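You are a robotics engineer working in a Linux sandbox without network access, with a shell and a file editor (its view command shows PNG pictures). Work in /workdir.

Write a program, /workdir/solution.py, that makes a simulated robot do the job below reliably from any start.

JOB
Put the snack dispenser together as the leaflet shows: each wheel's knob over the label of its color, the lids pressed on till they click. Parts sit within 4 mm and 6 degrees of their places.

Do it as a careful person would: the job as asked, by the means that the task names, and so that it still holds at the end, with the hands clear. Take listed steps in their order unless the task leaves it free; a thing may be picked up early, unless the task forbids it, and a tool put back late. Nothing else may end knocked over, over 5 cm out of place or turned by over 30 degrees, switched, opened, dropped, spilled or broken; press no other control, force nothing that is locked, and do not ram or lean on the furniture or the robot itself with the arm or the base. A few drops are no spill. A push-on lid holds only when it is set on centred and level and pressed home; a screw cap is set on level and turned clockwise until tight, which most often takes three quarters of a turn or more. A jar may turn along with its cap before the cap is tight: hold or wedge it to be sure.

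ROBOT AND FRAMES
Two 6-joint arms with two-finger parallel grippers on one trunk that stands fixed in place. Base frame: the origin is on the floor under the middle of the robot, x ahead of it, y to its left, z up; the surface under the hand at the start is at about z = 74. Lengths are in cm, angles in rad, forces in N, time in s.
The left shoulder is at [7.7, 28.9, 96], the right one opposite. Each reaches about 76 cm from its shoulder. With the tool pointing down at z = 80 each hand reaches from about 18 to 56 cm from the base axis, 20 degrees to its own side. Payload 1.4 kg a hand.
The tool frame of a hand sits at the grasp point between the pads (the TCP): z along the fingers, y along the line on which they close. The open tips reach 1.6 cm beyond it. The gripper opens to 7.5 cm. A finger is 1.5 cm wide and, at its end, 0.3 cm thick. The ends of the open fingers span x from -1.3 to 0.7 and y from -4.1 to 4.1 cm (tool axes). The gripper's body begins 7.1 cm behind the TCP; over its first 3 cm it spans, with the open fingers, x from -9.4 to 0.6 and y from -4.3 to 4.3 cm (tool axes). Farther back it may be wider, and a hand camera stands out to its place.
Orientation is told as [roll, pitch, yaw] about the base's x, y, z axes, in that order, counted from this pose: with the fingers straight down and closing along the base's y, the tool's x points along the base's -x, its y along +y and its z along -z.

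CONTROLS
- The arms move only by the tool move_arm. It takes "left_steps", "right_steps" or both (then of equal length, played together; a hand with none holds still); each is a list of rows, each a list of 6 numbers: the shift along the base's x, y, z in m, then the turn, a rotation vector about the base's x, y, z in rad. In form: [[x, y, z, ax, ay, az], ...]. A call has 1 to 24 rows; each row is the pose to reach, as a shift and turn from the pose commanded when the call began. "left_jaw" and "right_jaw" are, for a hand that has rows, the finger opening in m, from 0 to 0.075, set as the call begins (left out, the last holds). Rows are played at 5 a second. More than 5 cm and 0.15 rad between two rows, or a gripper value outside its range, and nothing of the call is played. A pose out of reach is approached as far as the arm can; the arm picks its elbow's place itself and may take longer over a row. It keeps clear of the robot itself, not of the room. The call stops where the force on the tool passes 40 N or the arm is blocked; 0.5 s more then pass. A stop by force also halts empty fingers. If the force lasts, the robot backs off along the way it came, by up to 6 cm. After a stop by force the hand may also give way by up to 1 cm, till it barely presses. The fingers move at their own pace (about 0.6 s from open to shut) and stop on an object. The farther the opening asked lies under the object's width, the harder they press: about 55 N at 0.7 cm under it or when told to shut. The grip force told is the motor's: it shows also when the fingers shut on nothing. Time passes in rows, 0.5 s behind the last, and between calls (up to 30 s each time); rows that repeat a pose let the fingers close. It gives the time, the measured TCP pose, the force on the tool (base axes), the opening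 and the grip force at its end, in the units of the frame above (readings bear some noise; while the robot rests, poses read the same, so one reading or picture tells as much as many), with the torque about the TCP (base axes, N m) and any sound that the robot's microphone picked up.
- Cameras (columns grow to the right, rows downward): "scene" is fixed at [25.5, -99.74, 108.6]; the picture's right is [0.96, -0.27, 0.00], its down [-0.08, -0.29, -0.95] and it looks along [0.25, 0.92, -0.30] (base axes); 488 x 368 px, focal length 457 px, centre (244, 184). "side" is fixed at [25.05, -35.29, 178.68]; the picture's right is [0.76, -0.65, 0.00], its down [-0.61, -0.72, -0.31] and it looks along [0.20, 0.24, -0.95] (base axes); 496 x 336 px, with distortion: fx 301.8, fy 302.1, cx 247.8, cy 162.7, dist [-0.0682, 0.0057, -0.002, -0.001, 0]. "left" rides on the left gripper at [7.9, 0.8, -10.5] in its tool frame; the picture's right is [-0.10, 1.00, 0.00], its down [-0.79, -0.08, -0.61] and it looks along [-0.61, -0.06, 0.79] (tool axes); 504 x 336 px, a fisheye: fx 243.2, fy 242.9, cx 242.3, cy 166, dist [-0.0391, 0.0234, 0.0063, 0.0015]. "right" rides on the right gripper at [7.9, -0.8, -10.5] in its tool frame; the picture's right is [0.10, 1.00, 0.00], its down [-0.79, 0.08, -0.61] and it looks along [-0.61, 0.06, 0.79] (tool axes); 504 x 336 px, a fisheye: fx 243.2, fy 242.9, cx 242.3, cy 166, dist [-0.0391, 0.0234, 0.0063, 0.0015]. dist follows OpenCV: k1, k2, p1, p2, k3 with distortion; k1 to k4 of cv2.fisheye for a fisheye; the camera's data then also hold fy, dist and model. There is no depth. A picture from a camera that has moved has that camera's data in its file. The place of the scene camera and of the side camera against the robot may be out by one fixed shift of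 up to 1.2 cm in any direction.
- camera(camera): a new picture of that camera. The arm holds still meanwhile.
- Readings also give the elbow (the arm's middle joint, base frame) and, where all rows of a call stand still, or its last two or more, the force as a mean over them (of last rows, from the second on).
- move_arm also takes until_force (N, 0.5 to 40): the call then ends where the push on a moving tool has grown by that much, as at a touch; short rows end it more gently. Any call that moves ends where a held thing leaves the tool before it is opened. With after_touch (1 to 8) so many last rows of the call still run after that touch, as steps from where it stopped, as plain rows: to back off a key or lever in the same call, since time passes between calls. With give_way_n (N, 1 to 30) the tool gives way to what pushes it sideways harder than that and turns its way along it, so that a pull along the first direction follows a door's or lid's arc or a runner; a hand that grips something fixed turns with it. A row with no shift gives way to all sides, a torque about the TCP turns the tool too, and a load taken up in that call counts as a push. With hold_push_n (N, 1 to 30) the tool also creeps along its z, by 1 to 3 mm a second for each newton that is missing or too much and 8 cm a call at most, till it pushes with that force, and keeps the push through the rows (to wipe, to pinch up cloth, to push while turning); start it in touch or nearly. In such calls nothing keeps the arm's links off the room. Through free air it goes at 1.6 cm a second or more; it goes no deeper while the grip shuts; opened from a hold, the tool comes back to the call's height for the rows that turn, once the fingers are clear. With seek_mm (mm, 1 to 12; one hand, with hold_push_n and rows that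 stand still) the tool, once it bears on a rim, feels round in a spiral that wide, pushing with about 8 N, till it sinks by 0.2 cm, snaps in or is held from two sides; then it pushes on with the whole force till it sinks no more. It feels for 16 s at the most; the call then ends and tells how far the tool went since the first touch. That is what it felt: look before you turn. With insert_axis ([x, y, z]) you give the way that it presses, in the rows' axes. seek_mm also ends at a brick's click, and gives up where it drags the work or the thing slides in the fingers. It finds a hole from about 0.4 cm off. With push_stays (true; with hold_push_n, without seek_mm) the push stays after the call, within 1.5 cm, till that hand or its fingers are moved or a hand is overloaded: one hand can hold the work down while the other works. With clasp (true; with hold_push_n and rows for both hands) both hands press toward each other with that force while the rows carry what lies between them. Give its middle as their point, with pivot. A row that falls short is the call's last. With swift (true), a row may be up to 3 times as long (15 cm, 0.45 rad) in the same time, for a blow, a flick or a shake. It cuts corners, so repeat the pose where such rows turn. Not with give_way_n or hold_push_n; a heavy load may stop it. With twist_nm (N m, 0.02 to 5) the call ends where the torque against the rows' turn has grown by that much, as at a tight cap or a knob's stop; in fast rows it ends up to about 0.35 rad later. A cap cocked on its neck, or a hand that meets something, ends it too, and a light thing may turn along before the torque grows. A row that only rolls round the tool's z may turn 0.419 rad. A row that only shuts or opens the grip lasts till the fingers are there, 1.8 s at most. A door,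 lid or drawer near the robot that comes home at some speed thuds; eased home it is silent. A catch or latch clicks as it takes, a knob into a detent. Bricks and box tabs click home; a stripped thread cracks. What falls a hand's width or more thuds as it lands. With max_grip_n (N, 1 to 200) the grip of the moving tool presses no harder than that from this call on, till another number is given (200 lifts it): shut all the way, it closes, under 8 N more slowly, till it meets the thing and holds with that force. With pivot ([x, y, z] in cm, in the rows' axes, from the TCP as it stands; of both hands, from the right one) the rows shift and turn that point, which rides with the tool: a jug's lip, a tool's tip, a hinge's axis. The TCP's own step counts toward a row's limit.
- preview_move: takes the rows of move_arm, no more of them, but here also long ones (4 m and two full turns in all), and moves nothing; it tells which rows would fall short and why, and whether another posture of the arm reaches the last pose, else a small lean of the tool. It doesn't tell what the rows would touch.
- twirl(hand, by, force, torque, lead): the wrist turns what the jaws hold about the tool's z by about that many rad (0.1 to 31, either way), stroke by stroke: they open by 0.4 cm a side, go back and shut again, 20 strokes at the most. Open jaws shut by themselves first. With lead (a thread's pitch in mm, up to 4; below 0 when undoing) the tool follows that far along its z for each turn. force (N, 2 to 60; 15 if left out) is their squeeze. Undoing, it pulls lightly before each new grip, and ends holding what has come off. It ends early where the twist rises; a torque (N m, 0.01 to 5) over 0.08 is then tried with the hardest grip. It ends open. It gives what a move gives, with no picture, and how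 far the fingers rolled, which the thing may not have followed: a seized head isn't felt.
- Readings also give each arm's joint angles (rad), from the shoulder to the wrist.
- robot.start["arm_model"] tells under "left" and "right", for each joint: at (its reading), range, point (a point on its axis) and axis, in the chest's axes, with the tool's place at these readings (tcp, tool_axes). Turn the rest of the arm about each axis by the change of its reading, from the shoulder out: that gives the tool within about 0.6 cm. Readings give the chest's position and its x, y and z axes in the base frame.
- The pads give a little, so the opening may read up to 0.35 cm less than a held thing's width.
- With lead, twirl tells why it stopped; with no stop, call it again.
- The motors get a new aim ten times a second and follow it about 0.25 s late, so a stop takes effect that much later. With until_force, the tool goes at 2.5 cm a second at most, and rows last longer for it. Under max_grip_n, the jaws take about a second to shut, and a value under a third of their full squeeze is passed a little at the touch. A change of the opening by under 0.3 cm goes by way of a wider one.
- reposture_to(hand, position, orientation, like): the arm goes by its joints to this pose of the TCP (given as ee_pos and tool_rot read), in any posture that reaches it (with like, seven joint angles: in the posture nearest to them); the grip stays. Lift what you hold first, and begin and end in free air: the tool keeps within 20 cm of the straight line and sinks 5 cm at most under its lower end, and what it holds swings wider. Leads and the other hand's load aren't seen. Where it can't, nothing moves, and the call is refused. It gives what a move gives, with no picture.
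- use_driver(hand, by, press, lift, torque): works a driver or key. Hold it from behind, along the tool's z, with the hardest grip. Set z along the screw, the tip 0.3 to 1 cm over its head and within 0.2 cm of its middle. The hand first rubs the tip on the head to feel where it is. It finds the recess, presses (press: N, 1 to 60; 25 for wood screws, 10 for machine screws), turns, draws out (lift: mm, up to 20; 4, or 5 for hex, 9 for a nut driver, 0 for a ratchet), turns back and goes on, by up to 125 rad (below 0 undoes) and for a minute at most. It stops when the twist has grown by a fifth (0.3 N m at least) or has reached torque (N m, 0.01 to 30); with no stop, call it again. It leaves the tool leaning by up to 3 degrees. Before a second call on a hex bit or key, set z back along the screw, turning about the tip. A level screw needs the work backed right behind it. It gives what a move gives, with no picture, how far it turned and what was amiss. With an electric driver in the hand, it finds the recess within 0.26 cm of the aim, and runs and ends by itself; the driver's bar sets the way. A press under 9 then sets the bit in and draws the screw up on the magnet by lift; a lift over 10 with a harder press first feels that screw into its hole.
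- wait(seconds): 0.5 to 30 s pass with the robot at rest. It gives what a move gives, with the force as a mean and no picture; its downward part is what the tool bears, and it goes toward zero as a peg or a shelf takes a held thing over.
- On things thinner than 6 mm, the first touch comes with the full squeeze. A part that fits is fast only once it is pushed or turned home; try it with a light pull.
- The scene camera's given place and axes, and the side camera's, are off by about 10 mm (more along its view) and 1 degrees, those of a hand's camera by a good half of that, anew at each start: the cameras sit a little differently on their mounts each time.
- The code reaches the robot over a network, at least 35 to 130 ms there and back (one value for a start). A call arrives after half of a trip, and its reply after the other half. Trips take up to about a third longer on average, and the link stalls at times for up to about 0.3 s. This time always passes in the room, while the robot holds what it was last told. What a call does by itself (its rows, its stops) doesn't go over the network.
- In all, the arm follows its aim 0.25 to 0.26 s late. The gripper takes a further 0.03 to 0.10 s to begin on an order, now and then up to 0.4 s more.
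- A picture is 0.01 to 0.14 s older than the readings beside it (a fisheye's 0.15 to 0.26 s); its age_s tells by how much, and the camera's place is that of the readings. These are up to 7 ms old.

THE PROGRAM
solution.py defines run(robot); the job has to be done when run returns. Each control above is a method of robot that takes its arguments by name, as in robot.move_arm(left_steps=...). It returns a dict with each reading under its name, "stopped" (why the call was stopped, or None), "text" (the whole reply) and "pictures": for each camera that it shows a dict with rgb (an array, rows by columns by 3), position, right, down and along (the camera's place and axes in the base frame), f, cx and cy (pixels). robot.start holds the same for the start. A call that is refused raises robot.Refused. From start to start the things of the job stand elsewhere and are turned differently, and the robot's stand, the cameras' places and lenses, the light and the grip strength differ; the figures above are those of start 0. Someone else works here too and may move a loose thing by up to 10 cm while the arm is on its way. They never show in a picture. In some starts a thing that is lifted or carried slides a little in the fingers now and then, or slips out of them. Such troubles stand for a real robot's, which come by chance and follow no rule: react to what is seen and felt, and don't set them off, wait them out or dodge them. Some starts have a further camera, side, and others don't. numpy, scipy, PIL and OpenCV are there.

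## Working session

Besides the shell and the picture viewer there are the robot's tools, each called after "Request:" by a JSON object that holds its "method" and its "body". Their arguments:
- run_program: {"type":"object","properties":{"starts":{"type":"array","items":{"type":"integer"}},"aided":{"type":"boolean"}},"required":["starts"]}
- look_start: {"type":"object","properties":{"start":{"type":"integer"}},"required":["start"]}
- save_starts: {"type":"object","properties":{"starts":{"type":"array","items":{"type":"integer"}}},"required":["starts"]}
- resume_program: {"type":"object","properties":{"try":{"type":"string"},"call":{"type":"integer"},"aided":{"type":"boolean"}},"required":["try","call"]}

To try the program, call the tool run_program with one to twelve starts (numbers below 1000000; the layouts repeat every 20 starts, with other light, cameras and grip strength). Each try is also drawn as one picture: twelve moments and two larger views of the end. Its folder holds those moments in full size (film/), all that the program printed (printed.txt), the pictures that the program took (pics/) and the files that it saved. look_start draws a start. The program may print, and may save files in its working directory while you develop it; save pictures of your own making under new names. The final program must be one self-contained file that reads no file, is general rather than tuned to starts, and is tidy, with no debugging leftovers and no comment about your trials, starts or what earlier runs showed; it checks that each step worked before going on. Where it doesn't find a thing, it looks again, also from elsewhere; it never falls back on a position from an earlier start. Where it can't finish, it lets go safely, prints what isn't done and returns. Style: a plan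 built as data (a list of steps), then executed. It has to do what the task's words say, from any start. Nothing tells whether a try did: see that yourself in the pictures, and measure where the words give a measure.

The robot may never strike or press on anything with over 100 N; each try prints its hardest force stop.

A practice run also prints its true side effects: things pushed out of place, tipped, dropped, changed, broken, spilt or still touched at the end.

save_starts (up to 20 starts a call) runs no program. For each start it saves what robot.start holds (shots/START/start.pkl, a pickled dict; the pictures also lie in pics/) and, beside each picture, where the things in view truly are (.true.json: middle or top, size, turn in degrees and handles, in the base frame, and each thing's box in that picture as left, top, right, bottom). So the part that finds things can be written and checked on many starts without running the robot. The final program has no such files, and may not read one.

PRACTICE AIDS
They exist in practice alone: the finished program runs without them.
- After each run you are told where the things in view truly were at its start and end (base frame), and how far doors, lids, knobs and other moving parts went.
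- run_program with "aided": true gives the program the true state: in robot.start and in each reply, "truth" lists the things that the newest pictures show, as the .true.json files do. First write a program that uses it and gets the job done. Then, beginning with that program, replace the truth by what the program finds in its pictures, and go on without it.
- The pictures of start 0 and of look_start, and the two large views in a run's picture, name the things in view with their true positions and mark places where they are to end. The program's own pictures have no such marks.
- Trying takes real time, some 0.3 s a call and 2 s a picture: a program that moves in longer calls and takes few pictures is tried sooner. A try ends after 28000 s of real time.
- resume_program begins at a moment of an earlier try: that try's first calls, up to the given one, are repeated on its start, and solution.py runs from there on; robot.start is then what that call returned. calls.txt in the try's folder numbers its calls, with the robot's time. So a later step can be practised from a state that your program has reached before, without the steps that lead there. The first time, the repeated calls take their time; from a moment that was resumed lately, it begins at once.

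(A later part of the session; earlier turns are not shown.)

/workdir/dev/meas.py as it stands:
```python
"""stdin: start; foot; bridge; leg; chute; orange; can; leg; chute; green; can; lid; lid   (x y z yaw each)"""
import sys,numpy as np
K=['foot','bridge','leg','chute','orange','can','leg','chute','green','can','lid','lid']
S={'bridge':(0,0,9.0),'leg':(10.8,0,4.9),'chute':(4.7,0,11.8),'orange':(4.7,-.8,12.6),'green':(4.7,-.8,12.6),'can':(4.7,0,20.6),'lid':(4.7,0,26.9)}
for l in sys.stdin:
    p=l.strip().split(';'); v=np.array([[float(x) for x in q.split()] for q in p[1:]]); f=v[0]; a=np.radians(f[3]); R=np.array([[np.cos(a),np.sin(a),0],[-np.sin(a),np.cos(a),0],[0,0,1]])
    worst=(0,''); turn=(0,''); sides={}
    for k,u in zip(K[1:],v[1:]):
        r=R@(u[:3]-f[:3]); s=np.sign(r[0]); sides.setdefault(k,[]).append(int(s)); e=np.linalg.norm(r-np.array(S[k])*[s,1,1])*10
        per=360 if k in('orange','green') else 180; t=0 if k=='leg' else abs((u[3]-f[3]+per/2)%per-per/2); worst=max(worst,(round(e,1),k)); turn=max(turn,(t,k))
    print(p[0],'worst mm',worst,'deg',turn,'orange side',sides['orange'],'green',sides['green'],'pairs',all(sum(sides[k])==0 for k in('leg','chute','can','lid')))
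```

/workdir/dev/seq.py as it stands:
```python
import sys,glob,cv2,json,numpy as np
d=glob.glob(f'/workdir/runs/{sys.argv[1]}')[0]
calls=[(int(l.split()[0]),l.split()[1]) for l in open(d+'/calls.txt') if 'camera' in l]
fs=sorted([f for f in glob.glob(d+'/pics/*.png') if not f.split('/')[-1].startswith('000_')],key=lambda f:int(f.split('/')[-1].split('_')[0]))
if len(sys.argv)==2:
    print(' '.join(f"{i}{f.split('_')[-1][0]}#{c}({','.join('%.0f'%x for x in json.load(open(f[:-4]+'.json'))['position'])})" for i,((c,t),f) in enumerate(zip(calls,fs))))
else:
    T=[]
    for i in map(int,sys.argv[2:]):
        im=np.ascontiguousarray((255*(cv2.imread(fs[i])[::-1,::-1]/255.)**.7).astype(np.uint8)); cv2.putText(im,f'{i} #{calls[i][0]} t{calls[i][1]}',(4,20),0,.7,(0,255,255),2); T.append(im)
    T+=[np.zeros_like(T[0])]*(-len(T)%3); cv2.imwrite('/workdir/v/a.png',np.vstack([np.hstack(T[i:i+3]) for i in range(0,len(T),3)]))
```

View /workdir/v/end.png

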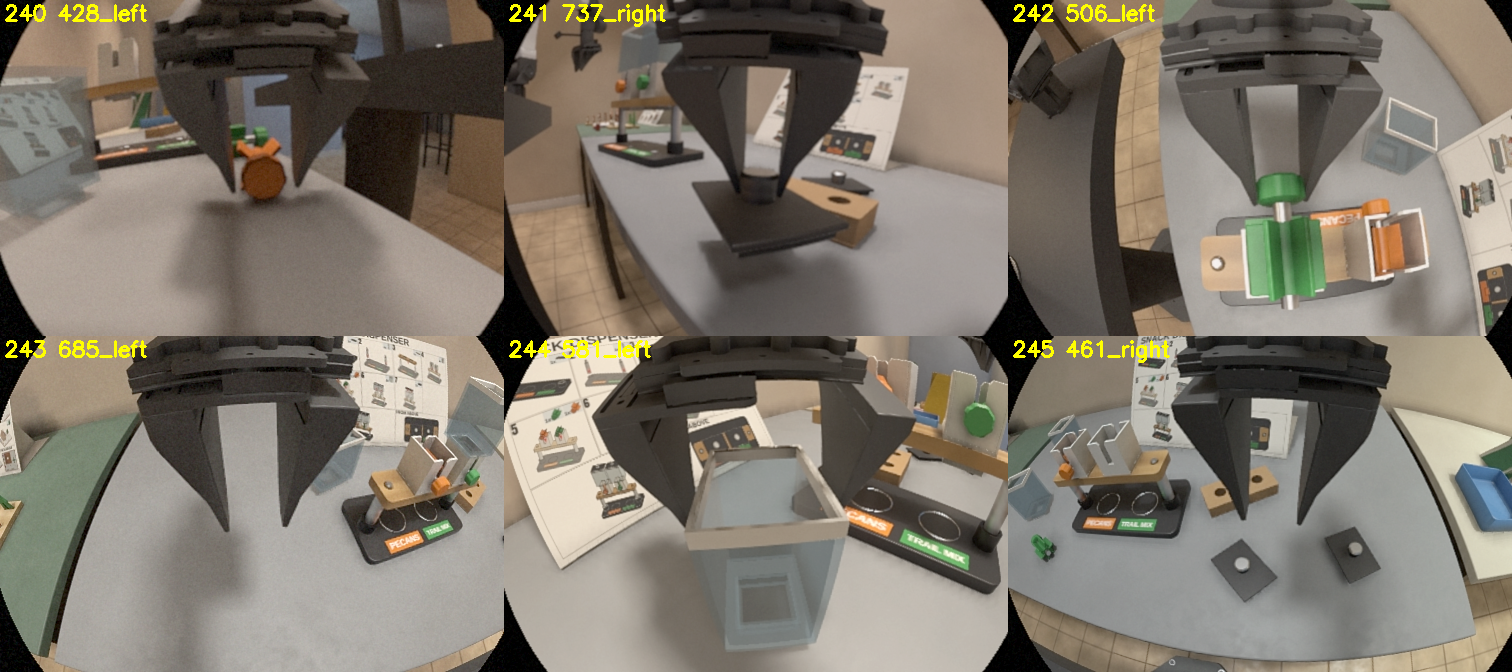

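Request:
{"method": "run_program", "body": {"starts": [246,247,248,249,250,251]}}

```text
start 246: the program ran to its end; ended at 1121 s after 831 calls; force stops 0; side effects: none; picture: runs/044_start246/film.png
truly, at the start (base frame, cm): dispenser foot middle [58.9, -8.6, 75.9], turned 155.0 degrees; bridge board middle [38.6, -7.2, 74.8], turned -91.0 degrees; steel leg middle [45.5, -27.3, 79.6], turned -97.0 degrees; chute middle [41.2, 34.5, 78.4], turned 50.0 degrees; orange paddle wheel middle [73.2, 29.0, 75.6], turned -169.0 degrees; clear canister middle [57.6, 29.8, 79.6], turned 59.0 degrees; steel leg middle [44.6, -34.3, 79.6], turned -97.0 degrees; chute middle [44.4, 24.2, 78.4], turned 52.0 degrees; green paddle wheel middle [49.8, 16.4, 75.9], turned 86.0 degrees; clear canister middle [69.5, 13.4, 79.6], turned -161.0 degrees; canister lid middle [56.6, -30.0, 75.3], turned -142.0 degrees; canister lid middle [54.9, -47.6, 75.3], turned -86.0 degrees; packing block middle [45.1, -30.8, 75.3], turned -97.0 degrees; candy chimney middle [42.5, 81.5, 76.0], turned -90.0 degrees
truly, at the end (base frame, cm): dispenser foot middle [40.6, -1.1, 75.9], turned -85.0 degrees; bridge board middle [40.6, -1.1, 84.9], turned -85.0 degrees; steel leg middle [41.5, -11.9, 80.8], turned -72.0 degrees; chute middle [41.0, -5.8, 87.7], turned 94.0 degrees; orange paddle wheel middle [39.6, 3.4, 88.5], turned -84.0 degrees; clear canister middle [41.0, -5.8, 96.5], turned -86.0 degrees; steel leg middle [39.7, 9.6, 80.8], turned -50.0 degrees; chute middle [40.2, 3.5, 87.7], turned 96.0 degrees; green paddle wheel middle [40.2, -5.9, 88.5], turned -86.0 degrees; clear canister middle [40.2, 3.5, 96.5], turned 97.0 degrees; canister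 lid middle [41.0, -5.8, 102.8], turned -86.0 degrees; canister lid middle [40.2, 3.5, 102.8], turned -83.0 degrees; packing block middle [45.0, -30.8, 75.3], turned -97.0 degrees; candy chimney middle [42.5, 81.5, 76.0], turned -90.0 degrees
The dispenser is assembled.

start 247: the program ran to its end; ended at 1164 s after 901 calls; force stops 0; side effects: none; picture: runs/044_start247/film.png
truly, at the start (base frame, cm): dispenser foot middle [53.1, -1.6, 75.9], turned -177.0 degrees; bridge board middle [30.5, -14.1, 74.8], turned -86.0 degrees; steel leg middle [42.2, -29.1, 79.6], turned -99.0 degrees; chute middle [28.8, 22.8, 78.4], turned 149.0 degrees; orange paddle wheel middle [53.5, 14.2, 75.6], turned -12.0 degrees; clear canister middle [61.6, 28.0, 79.6], turned 107.0 degrees; steel leg middle [41.1, -36.0, 79.6], turned -99.0 degrees; chute middle [48.8, 29.6, 78.4], turned 73.0 degrees; green paddle wheel middle [31.3, 35.8, 75.9], turned -119.0 degrees; clear canister middle [42.8, 15.3, 79.6], turned 66.0 degrees; canister lid middle [56.2, -18.2, 75.3], turned -77.0 degrees; canister lid middle [30.2, -38.8, 75.3], turned -157.0 degrees; packing block middle [41.7, -32.5, 75.3], turned -99.0 degrees; candy chimney middle [32.5, 81.5, 76.0], turned -90.0 degrees
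truly, at the end (base frame, cm): dispenser foot middle [41.6, 0.9, 75.9], turned 172.0 degrees; bridge board middle [41.6, 1.0, 84.9], turned -7.0 degrees; steel leg middle [52.3, -0.5, 80.8], turned -39.0 degrees; chute middle [36.9, 1.6, 87.7], turned -7.0 degrees; orange paddle wheel middle [46.3, 1.0, 88.5], turned 173.0 degrees; clear canister middle [36.9, 1.6, 96.5], turned -7.0 degrees; steel leg middle [30.9, 2.4, 80.8], turned 13.0 degrees; chute middle [46.3, 0.3, 87.7], turned -7.0 degrees; green paddle wheel middle [37.0, 2.3, 88.5], turned 173.0 degrees; clear canister middle [46.3, 0.3, 96.5], turned 174.0 degrees; canister lid middle [46.3, 0.3, 102.8], turned -6.0 degrees; canister lid middle [36.9, 1.6, 102.8], turned -7.0 degrees; packing block middle [41.6, -32.5, 75.3], turned -99.0 degrees; candy chimney middle [32.5, 81.5, 76.0], turned -90.0 degrees
Trouble: the bridge is no longer in the hand
Trouble: the canister does not go in
The dispenser is assembled.

start 248: the program ran to its end; ended at 1157 s after 837 calls; force stops 0; side effects: none; picture: runs/044_start248/film.png
truly, at the start (base frame, cm): dispenser foot middle [55.7, 3.2, 75.9], turned -165.0 degrees; bridge board middle [33.1, -11.9, 74.8], turned 95.0 degrees; steel leg middle [47.1, -20.2, 79.6], turned -118.0 degrees; chute middle [32.2, 36.6, 78.4], turned 0.0 degrees; orange paddle wheel middle [70.0, 32.2, 75.6], turned 92.0 degrees; clear canister middle [66.5, 22.7, 79.6], turned 155.0 degrees; steel leg middle [43.8, -26.4, 79.6], turned -118.0 degrees; chute middle [50.8, 23.9, 78.4], turned 118.0 degrees; green paddle wheel middle [41.5, 17.7, 75.9], turned 79.0 degrees; clear canister middle [43.8, 37.1, 79.6], turned -7.0 degrees; canister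 lid middle [60.2, -27.7, 75.3], turned -24.0 degrees; canister lid middle [51.9, -44.2, 75.3], turned 71.0 degrees; packing block middle [45.5, -23.3, 75.3], turned -118.0 degrees
truly, at the end (base frame, cm): dispenser foot middle [44.2, -0.9, 75.9], turned -173.0 degrees; bridge board middle [44.3, -0.9, 84.9], turned -174.0 degrees; steel leg middle [33.5, -2.1, 80.8], turned 7.0 degrees; chute middle [39.6, -1.4, 87.7], turned -174.0 degrees; orange paddle wheel middle [48.8, 0.7, 88.5], turned -175.0 degrees; clear canister middle [39.6, -1.4, 96.5], turned -175.0 degrees; steel leg middle [55.0, 0.4, 80.8], turned -35.0 degrees; chute middle [48.9, -0.4, 87.7], turned 5.0 degrees; green paddle wheel middle [39.5, -0.3, 88.5], turned -174.0 degrees; clear canister middle [48.9, -0.3, 96.5], turned 5.0 degrees; canister lid middle [39.6, -1.4, 102.8], turned 5.0 degrees; canister lid middle [48.9, -0.3, 102.8], turned -176.0 degrees; packing block middle [45.4, -23.4, 75.3], turned -118.0 degrees
Trouble: the leg does not go in
The dispenser is assembled.

start 249: the program ran to its end; ended at 994 s after 726 calls; force stops 0; side effects: none; picture: runs/044_start249/film.png
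truly, at the start (base frame, cm): dispenser foot middle [52.0, 8.5, 75.9], turned -91.0 degrees; bridge board middle [36.5, 2.7, 74.8], turned 70.0 degrees; steel leg middle [54.1, -10.7, 79.6], turned -63.0 degrees; chute middle [52.0, 28.6, 78.4], turned -154.0 degrees; orange paddle wheel middle [50.9, 39.9, 75.6], turned 172.0 degrees; clear canister middle [67.1, 13.8, 79.6], turned 128.0 degrees; steel leg middle [57.3, -16.9, 79.6], turned -63.0 degrees; chute middle [46.6, 49.9, 78.4], turned -175.0 degrees; green paddle wheel middle [41.0, 38.8, 75.9], turned -177.0 degrees; clear canister middle [66.2, 31.1, 79.6], turned 88.0 degrees; canister lid middle [38.6, -19.9, 75.3], turned -69.0 degrees; canister lid middle [39.7, -32.5, 75.3], turned 114.0 degrees; packing block middle [55.7, -13.8, 75.3], turned -63.0 degrees
truly, at the end (base frame, cm): dispenser foot middle [42.4, 4.0, 75.9], turned -40.0 degrees; bridge board middle [42.4, 4.0, 84.9], turned -40.0 degrees; steel leg middle [50.6, -3.0, 80.8], turned -39.0 degrees; chute middle [38.9, 7.1, 87.7], turned -40.0 degrees; orange paddle wheel middle [38.2, 6.4, 88.5], turned -40.0 degrees; clear canister middle [46.0, 1.0, 96.5], turned 139.0 degrees; steel leg middle [34.2, 11.0, 80.8], turned -26.0 degrees; chute middle [46.0, 1.0, 87.7], turned 140.0 degrees; green paddle wheel middle [45.5, 0.4, 88.5], turned -39.0 degrees; clear canister middle [38.9, 7.1, 96.5], turned -40.0 degrees; canister lid middle [46.0, 1.0, 102.8], turned -41.0 degrees; canister lid middle [38.9, 7.1, 102.8], turned 140.0 degrees
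Trouble: the bridge is not where it was
The dispenser is assembled.

start 250: the program ran to its end; ended at 1025 s after 750 calls; force stops 0; side effects: none; picture: runs/044_start250/film.png
truly, at the start (base frame, cm): dispenser foot middle [49.9, 0.7, 75.9], turned -164.0 degrees; bridge board middle [29.7, 4.8, 74.8], turned -95.0 degrees; steel leg middle [45.1, -18.9, 79.6], turned -78.0 degrees; chute middle [45.7, 22.2, 78.4], turned -119.0 degrees; orange paddle wheel middle [26.7, 24.1, 75.6], turned -64.0 degrees; clear canister middle [56.5, 17.7, 79.6], turned 114.0 degrees; steel leg middle [46.6, -25.7, 79.6], turned -78.0 degrees; chute middle [33.6, 42.0, 78.4], turned 13.0 degrees; green paddle wheel middle [37.6, 29.1, 75.9], turned -4.0 degrees; clear canister middle [57.9, 35.7, 79.6], turned 54.0 degrees; canister lid middle [33.2, -26.1, 75.3], turned 16.0 degrees; canister lid middle [45.1, -44.1, 75.3], turned -153.0 degrees; packing block middle [45.9, -22.3, 75.3], turned -78.0 degrees
truly, at the end (base frame, cm): dispenser foot middle [40.6, 1.2, 75.9], turned -173.0 degrees; bridge board middle [40.7, 1.2, 84.9], turned 7.0 degrees; steel leg middle [51.4, 2.4, 80.8], turned -37.0 degrees; chute middle [36.0, 0.7, 87.7], turned 6.0 degrees; orange paddle wheel middle [45.3, 2.4, 88.5], turned -174.0 degrees; clear canister middle [36.0, 0.7, 96.5], turned -174.0 degrees; steel leg middle [29.9, 0.0, 80.8], turned 39.0 degrees; chute middle [45.4, 1.8, 87.7], turned -173.0 degrees; green paddle wheel middle [35.9, 1.6, 88.5], turned -174.0 degrees; clear canister middle [45.4, 1.8, 96.5], turned 7.0 degrees; canister lid middle [36.0, 0.7, 102.8], turned 6.0 degrees; canister lid middle [45.4, 1.8, 102.8], turned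 -174.0 degrees; packing block middle [45.8, -22.3, 75.3], turned -79.0 degrees
Trouble: the chute is not where it was
The dispenser is assembled.

start 251: the program ran to its end; ended at 937 s after 709 calls; force stops 0; side effects: none; picture: runs/044_start251/film.png
truly, at the start (base frame, cm): dispenser foot middle [50.0, -12.2, 75.9], turned -1.0 degrees; bridge board middle [31.8, -3.8, 74.8], turned -91.0 degrees; steel leg middle [54.9, -29.3, 79.6], turned -78.0 degrees; chute middle [59.5, 0.3, 78.4], turned -147.0 degrees; orange paddle wheel middle [51.6, 28.4, 75.6], turned -176.0 degrees; clear canister middle [61.6, 10.9, 79.6], turned -86.0 degrees; steel leg middle [56.4, -36.2, 79.6], turned -78.0 degrees; chute middle [67.0, 30.5, 78.4], turned 72.0 degrees; green paddle wheel middle [43.0, 16.1, 75.9], turned -85.0 degrees; clear canister middle [35.3, 33.0, 79.6], turned -96.0 degrees; canister lid middle [39.3, -30.2, 75.3], turned 162.0 degrees; canister lid middle [33.5, -44.0, 75.3], turned -170.0 degrees; packing block middle [55.6, -32.7, 75.3], turned -78.0 degrees; candy chimney middle [32.5, 81.5, 76.0], turned -90.0 degrees
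truly, at the end (base frame, cm): dispenser foot middle [40.3, -3.1, 75.9], turned -32.0 degrees; bridge board middle [40.3, -3.1, 84.9], turned 147.0 degrees; steel leg middle [49.4, -8.9, 80.8], turned -48.0 degrees; chute middle [44.3, -5.7, 87.7], turned 147.0 degrees; orange paddle wheel middle [35.9, -1.4, 88.5], turned -32.0 degrees; clear canister middle [36.3, -0.5, 96.5], turned -32.0 degrees; steel leg middle [31.1, 2.7, 80.8], turned 34.0 degrees; chute middle [36.3, -0.6, 87.7], turned -33.0 degrees; green paddle wheel middle [44.0, -6.3, 88.5], turned -33.0 degrees; clear canister middle [44.3, -5.8, 96.5], turned 148.0 degrees; canister lid middle [44.3, -5.8, 102.8], turned 148.0 degrees; canister lid middle [36.3, -0.5, 102.8], turned -32.0 degrees; packing block middle [55.5, -32.8, 75.3], turned -78.0 degrees; candy chimney middle [32.5, 81.5, 76.0], turned -90.0 degrees
Trouble: the chute is not where it was
The dispenser is assembled.
```

```bash
cd /workdir/dev; python3 meas.py <<'EOF' | sed 's/np.float64//g'
246;40.6 -1.1 75.9 -85;40.6 -1.1 84.9 -85;41.5 -11.9 80.8 -72;41.0 -5.8 87.7 94;39.6 3.4 88.5 -84;41.0 -5.8 96.5 -86;39.7 9.6 80.8 -50;40.2 3.5 87.7 96;40.2 -5.9 88.5 -86;40.2 3.5 96.5 97;41.0 -5.8 102.8 -86;40.2 3.5 102.8 -83
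247;41.6 0.9 75.9 172;41.6 1.0 84.9 -7;52.3 -0.5 80.8 -39;36.9 1.6 87.7 -7;46.3 1.0 88.5 173;36.9 1.6 96.5 -7;30.9 2.4 80.8 13;46.3 0.3 87.7 -7;37.0 2.3 88.5 173;46.3 0.3 96.5 174;46.3 0.3 102.8 -6;36.9 1.6 102.8 -7
248;44.2 -0.9 75.9 -173;44.3 -0.9 84.9 -174;33.5 -2.1 80.8 7;39.6 -1.4 87.7 -174;48.8 0.7 88.5 -175;39.6 -1.4 96.5 -175;55.0 0.4 80.8 -35;48.9 -0.4 87.7 5;39.5 -0.3 88.5 -174;48.9 -0.3 96.5 5;39.6 -1.4 102.8 5;48.9 -0.3 102.8 -176
249;42.4 4.0 75.9 -40;42.4 4.0 84.9 -40;50.6 -3.0 80.8 -39;38.9 7.1 87.7 -40;38.2 6.4 88.5 -40;46.0 1.0 96.5 139;34.2 11.0 80.8 -26;46.0 1.0 87.7 140;45.5 0.4 88.5 -39;38.9 7.1 96.5 -40;46.0 1.0 102.8 -41;38.9 7.1 102.8 140
250;40.6 1.2 75.9 -173;40.7 1.2 84.9 7;51.4 2.4 80.8 -37;36.0 0.7 87.7 6;45.3 2.4 88.5 -174;36.0 0.7 96.5 -174;29.9 0.0 80.8 39;45.4 1.8 87.7 -173;35.9 1.6 88.5 -174;45.4 1.8 96.5 7;36.0 0.7 102.8 6;45.4 1.8 102.8 -174
251;40.3 -3.1 75.9 -32;40.3 -3.1 84.9 147;49.4 -8.9 80.8 -48;44.3 -5.7 87.7 147;35.9 -1.4 88.5 -32;36.3 -0.5 96.5 -32;31.1 2.7 80.8 34;36.3 -0.6 87.7 -33;44.0 -6.3 88.5 -33;44.3 -5.8 96.5 148;44.3 -5.8 102.8 148;36.3 -0.5 102.8 -32
EOF
python3 endsheet2.py <<'EOF'
044_start246 40.6 -1.1 -85
044_start247 41.6 0.9 172
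044_start248 44.2 -0.9 -173
044_start249 42.4 4.0 -40
044_start250 40.6 1.2 -173
044_start251 40.3 -3.1 -32
EOF
python3 seq.py 044_start248 | cut -c1-1500; echo; python3 seq.py 043_start243 | tr ' ' '\n' | tail -110 | tr '\n' ' '
```

```text
246 worst mm ((2.4), 'orange') deg ((2.0), 'lid') orange side [-1] green [1] pairs True
247 worst mm ((1.0), 'leg') deg ((2.0), 'lid') orange side [-1] green [1] pairs True
248 worst mm ((3.8), 'green') deg ((3.0), 'lid') orange side [-1] green [1] pairs True
249 worst mm ((1.3), 'lid') deg ((1.0), 'lid') orange side [-1] green [1] pairs True
250 worst mm ((2.1), 'orange') deg ((1.0), 'orange') orange side [-1] green [1] pairs True
251 worst mm ((2.1), 'lid') deg ((1.0), 'green') orange side [-1] green [1] pairs True
0l#4(19,43,109) 1l#7(28,20,110) 2l#10(36,17,108) 3l#13(37,39,108) 4l#16(31,50,108) 5l#19(22,30,107) 6r#22(19,-43,109) 7r#25(28,-20,110) 8r#28(36,-17,108) 9r#31(37,-39,108) 10r#34(31,-50,109) 11r#37(22,-30,108) 12r#41(35,-22,89) 13r#44(35,-21,87) 14r#47(35,-21,84) 15r#51(35,-21,88) 16r#56(35,-22,89) 17r#62(35,-21,90) 18l#66(50,10,84) 19l#69(52,10,81) 20l#72(53,9,80) 21l#78(51,8,79) 22l#82(48,7,80) 23l#86(45,6,80) 24l#90(43,6,80) 25l#94(39,7,84) 26r#98(33,-14,89) 27r#101(35,-14,86) 28r#104(36,-15,84) 29r#109(36,-15,90) 30r#113(45,-9,94) 31l#115(41,23,94) 32r#118(46,-8,91) 33l#120(41,23,94) 34r#127(46,-8,89) 35r#132(45,-9,90) 36l#134(47,26,93) 37r#142(46,-8,88) 38r#147(45,-8,90) 39l#149(47,26,93) 40r#158(46,-8,88) 41r#163(45,-9,87) 42l#165(47,26,93) 43r#176(45,-8,85) 44r#181(41,-9,86) 45r#188(38,-8,85) 46l#191(20,42,109) 47l#194(28,19,110) 48l#197(36,16,107) 49l#200(37,38,107) 50l#203(30,49,108) 51l#206(22,29,107) 52r#209(18,-44,109) 53r#212(28,-21,110) 54r#215(36,-18,107) 55r#218(37,-41,107) 56r#221(31,-51,108) 57r#224(21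,-31,107) 58r#228(33,-16,89) 59r#231(34,-17,86) 60r#234(35,-18,84) 61r#240(34,-18,90) 62r#245(45,-8,92) 63l#247(42,23,93) 64r#250(45,-8,88) 65l#252(42,23,93) 66r#259(45,-8,87) 67r#264(45,-8,88) 68l#266(54,27,93) 69r#277(45,-8,85) 70r#281(43,-9,89) 71l#283(54,27,93) 72r#287(41,-16,91) 73r#290(42,-15,88) 74r#293(43,-15,86) 75r#297(43,-15,92) 76r#301(39,-13,94) 77l#303(48,20,93) 78r#306(39,-12,91) 79l#308(48,20,93) 80r#317(38,-13,87) 81r#322(39,-12,90) 82l#324(48,

83l#329(32,41,90) 84l#332(33,41,87) 85l#335(33,42,85) 86l#339(33,42,88) 87l#342(43,38,88) 88l#349(44,37,89) 89l#353(27,59,85) 90l#356(28,58,83) 91l#359(29,58,80) 92l#366(29,57,84) 93l#371(26,4,102) 94r#373(49,-19,101) 95l#376(26,4,100) 96r#378(49,-19,101) 97l#393(26,4,93) 98l#397(24,3,97) 99r#399(49,-19,101) 100l#404(38,38,85) 101l#407(38,36,82) 102l#410(38,35,80) 103l#417(38,35,83) 104l#422(27,-5,100) 105r#424(46,-30,101) 106l#427(28,-5,100) 107r#429(46,-30,101) 108l#441(28,-5,93) 109l#445(25,-5,97) 110r#447(46,-30,101) 111l#451(35,28,88) 112l#454(37,28,85) 113l#457(38,28,84) 114l#463(38,28,87) 115l#468(45,10,104) 116r#470(47,-29,99) 117l#473(44,8,105) 118r#475(47,-29,99) 119l#490(44,10,100) 120l#494(44,13,103) 121r#496(47,-29,99) 122l#501(48,46,91) 123l#504(49,46,88) 124l#507(50,45,86) 125l#515(50,45,89) 126l#520(42,19,106) 127r#522(43,-28,112) 128l#525(40,20,103) 129r#527(43,-28,112) 130l#541(42,17,104) 131l#546(41,20,103) 132r#548(43,-28,111) 133l#564(42,18,104) 134l#569(41,20,103) 135r#571(43,-28,112) 136l#584(42,18,104) 137l#589(40,20,103) 138r#591(43,-28,112) 139l#606(42,18,103) 140l#611(49,28,89) 141l#618(49,30,89) 142l#622(19,44,110) 143l#625(29,20,110) 144l#628(36,18,108) 145l#631(37,40,108) 146l#634(31,50,108) 147l#637(22,31,108) 148r#640(19,-44,109) 149r#643(28,-20,110) 150r#646(36,-17,107) 151r#649(37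,-40,107) 152r#652(32,-50,108) 153r#655(22,-31,107) 154l#659(48,30,90) 155l#662(49,29,88) 156l#665(50,28,86) 157l#669(50,28,89) 158l#673(42,19,106) 159r#675(43,-28,111) 160l#678(40,20,103) 161r#680(43,-28,111) 162l#695(42,18,103) 163l#699(42,21,107) 164r#701(43,-28,111) 165r#706(23,-46,84) 166r#709(24,-46,82) 167r#712(25,-45,80) 168r#716(25,-45,83) 169r#721(33,-4,109) 170l#723(45,32,109) 171r#726(34,-3,109) 172l#728(45,32,109) 173r#740(34,-3,107) 174r#744(32,-5,111) 175l#746(45,32,109) 176r#750(27,-44,84) 177r#753(28,-43,82) 178r#756(28,-42,80) 179r#761(28,-42,83) 180r#766(31,-3,109) 181l#768(50,22,109) 182r#771(32,-3,109) 183l#773(50,22,109) 184r#781(32,-3,107) 185r#785(29,-3,111) 186l#787(50,22,109) 187l#791(18,44,109) 188l#794(48,33,98) 189l#797(48,33,98) 190r#800(19,-44,109) 191r#803(49,-30,99) 192r#806(49,-30,99) 
```

View /workdir/v/end.png

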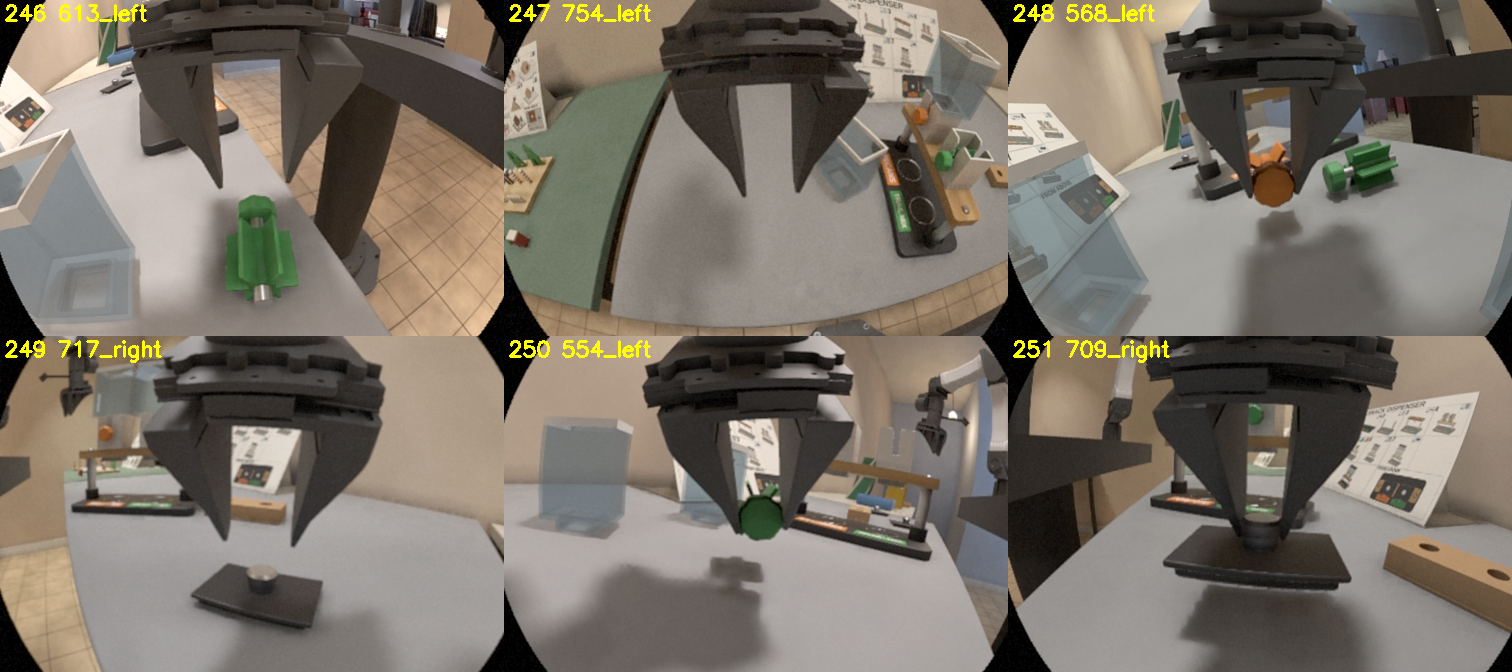

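Request:
{"method": "save_starts", "body": {"starts": [243,247,248]}}

```text
shots/243: start.pkl, pics/000_scene.true.json, pics/000_right.true.json, pics/000_left.true.json, pics/000_side.true.json
shots/247: start.pkl, pics/000_scene.true.json, pics/000_right.true.json, pics/000_left.true.json, pics/000_side.true.json
shots/248: start.pkl, pics/000_scene.true.json, pics/000_right.true.json, pics/000_left.true.json, pics/000_side.true.json
```

```bash
cd /workdir/dev; cat y1.py; echo ------; cat z1.py; python3 seq.py 044_start248 28 29 30 31 32 33 34 35 36 37 38 39
```

```text
exec(open('/workdir/dev/rp.py').read())
SEEN=[]; _see=World.see
def see(self,hand,view,t,slips):
    T0=t.T.copy(); f=_see(self,hand,view,t,slips); d=dg(gap(t.T,T0))
    if f: SEEN.append(f'{t.kind[:3]}{f.support*100:.0f}/{f.count:.0f}'+('' if margin(t,f)>0 else '!')+(str(d.round(0)) if norm(d)>2.5 else ''))
    return f
World.see=see
class R2(Replay):
    def goto(s,i,w):
        c,f=s.rec[i]; h='left' if 'left' in f.split('/')[-1] else 'right'; p=pic(f); T=camera_pose(p)@inv(s.mount[h])
        r=dict(s.reply); r[h+'_ee_pos']=T[:3,3]; r[h+'_tool_rot']=Rotation.from_matrix(T[:3,:3]@DOWN).as_euler('xyz'); r[h+'_width']=w
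        s.reply=r; s.world.read(r); s.p=p; return h
    def picture(s,h): s.view=View(s.p); return s.view
    def L(s,i,w,*d,**k):
        h=s.goto(i,w); SEEN.clear(); out=s.look(h,*d,**k); W=s.world; s.view.T=W.where(W.arms[h].camera); s.ims[i]=draw(s.view,W,1)
        held=W.held('right')
        print(i,h[0],' '.join(SEEN),'|',pt(W,s.foot),'tool',W.tool('right')[:3,3].round(1),'read',read_pose(s.reply,'right')[:3,3].round(1),pt(W,held) if held else ''); return out
    def hold(s,t,h):
        W=s.world; W.hand_over(t,W.arms[h].tool); W.loosen(t,variances((0.12,0.2,0.12),2.5)); t.grasp=GRASPS['leg'][0]
def prep():
    s=R2('033_start229'); s.ims={}; W=s.world
    if os.path.exists('/tmp/y1.pkl'): s.world,s.labels,s.reply=pickle.load(open('/tmp/y1.pkl','rb'))
    else:
        s.queue=[(0,12)]; s.survey(); pickle.dump((W,s.labels,{k:v for k,v in s.reply.items()}),open('/tmp/y1.pkl','wb'))
    W=s.world; s.planner.world=W
    for t in W.things: t.shape=SHAPES[t.kind]
    print([pt(W,t) for t in W.things])
    off=s.foot.T[:3,3]-[52,8.5,74]
    W.reset(s.foot,None,pose(rz(-40*DEG),off+[42.2,4,74]),4*W.NUDGED); W.reset(W.all('bridge')[0],None,pose(rz(-99*DEG),off+[35.9,50.1,74]),4*W.NUDGED)
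    s.L(25,4.7,s.foot); s.goto(0,3.)
    a,b=sorted(W.all('leg'),key=lambda t:t.T[0,3])
    for i in(26,27,28): s.L(i,4.,a)
    s.hold(a,'right'); s.L(29,1.84)
    for i in(30,31,32,33): s.L(i,3. if i%2 else 1.84,s.foot)
    s.L(34,1.84,among=[a]); a.grasp=None; a.side=1; a.home=seat_pose('leg',1); W.reset(a,s.foot,a.home.copy(),W.SEATED)
    s.L(35,4.,a); s.L(36,3.,a); s.goto(0,3.)
    for i in(37,38,39): s.L(i,4.,b)
    s.hold(b,'right'); return s,b
if sys.argv[0].endswith('y1.py'):
    s,b=prep(); print(b.T.round(2)); s.L(40,1.84); print(b.T.round(2))
    for i in(41,42,43,44): s.L(i,1.84 if i%2 else 3.,s.foot)
    cv2.imwrite('/workdir/v/a.png',tile([s.ims[i] for i in(39,40,41,42,43,44)],3))
------
import sys
src=open('/workdir/dev/y1.py').read().split('def prep')[0]; exec(src)
_see3=World.see
def see3(self,hand,view,t,slips):
    if t.grasp and len(slips)>2:
        cam=self.arms[hand].camera; view.T=self.where(cam); T,A=self.between(t,cam); known,axes,hid=A@self.P@A.T,A[:,t.span],self.hiders(t)
        fs=[view.fit(t.shape,shifted(T,-s.sunk*UP),known+axes@s.spread@axes.T,hid) for s in slips]
        if fs[0]: print('    ALT',t.kind,'own' if self.held(hand) is t else 'far',f'n{fs[0].count:.0f}',' '.join('%.2f'%margin(t,f) if f and f.count>=10 else '-9' for f in fs),'z'+'/'.join('%.1f'%(f.step[2]-s.sunk) if f else '-' for f,s in zip(fs,slips)))
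    return _see3(self,hand,view,t,slips)
World.see=see3
run,after,n,grips,first,last=sys.argv[1],int(sys.argv[2]),int(sys.argv[3]),eval(sys.argv[4]),int(sys.argv[5]),int(sys.argv[6])
s=R2(run); s.ims={}; W=s.world; f=f'/tmp/z1_{run}.pkl'
if os.path.exists(f): s.world,s.labels,s.reply=pickle.load(open(f,'rb'))
else:
    s.queue=[(0,12)]
    try: s.survey()
    except Trouble: print('missing',W.missing()); [W.put(k,pose(p=(60,60,74)),W.NUDGED) for k in W.missing()]
    foot=eval(sys.argv[7]); off=eval(sys.argv[8]); off=s.foot.T[:3,3]-np.r_[off,74]
    W.reset(s.foot,None,pose(rz(foot[2]*DEG),off+[foot[0],foot[1],74]),4*W.NUDGED)
    for kind in ORDER[:-1]:
        for t,side in zip(W.all(kind),s.sides(kind)):
            t.side=side; t.home=seat_pose(kind,side); W.reset(t,s.foot,t.home.copy(),W.SEATED)
    a,b=W.all('lid'); a.side=int(sys.argv[9]); a.home=seat_pose('lid',a.side); W.reset(a,s.foot,a.home.copy(),W.SEATED); s.clicked.add(a.side)
    lid=eval(sys.argv[10]); W.reset(b,None,pose(rz(lid[2]*DEG),off+[lid[0],lid[1],74]),4*W.NUDGED)
    for i in range(after,after+n): s.L(i,3.,s.foot)
    pickle.dump((W,s.labels,dict(s.reply)),open(f,'wb'))
W=s.world; s.planner.world=W
for t in W.things: t.shape=SHAPES[t.kind]
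b=s.loose('lid')[0]; s.goto(0,3.)
for i in grips: s.L(i,3.65,b)
s.hold(b,'right'); b.grasp=GRASPS['lid'][0]
for i in range(first,last+1):
    s.L(i,3. if 'left' in s.rec[i][1].split('/')[-1] else 2.0,s.foot); print('      in hand',dg(gap(b.T,T0)).round(0) if i>first else ''); T0=b.T.copy() if i==first else T0
```

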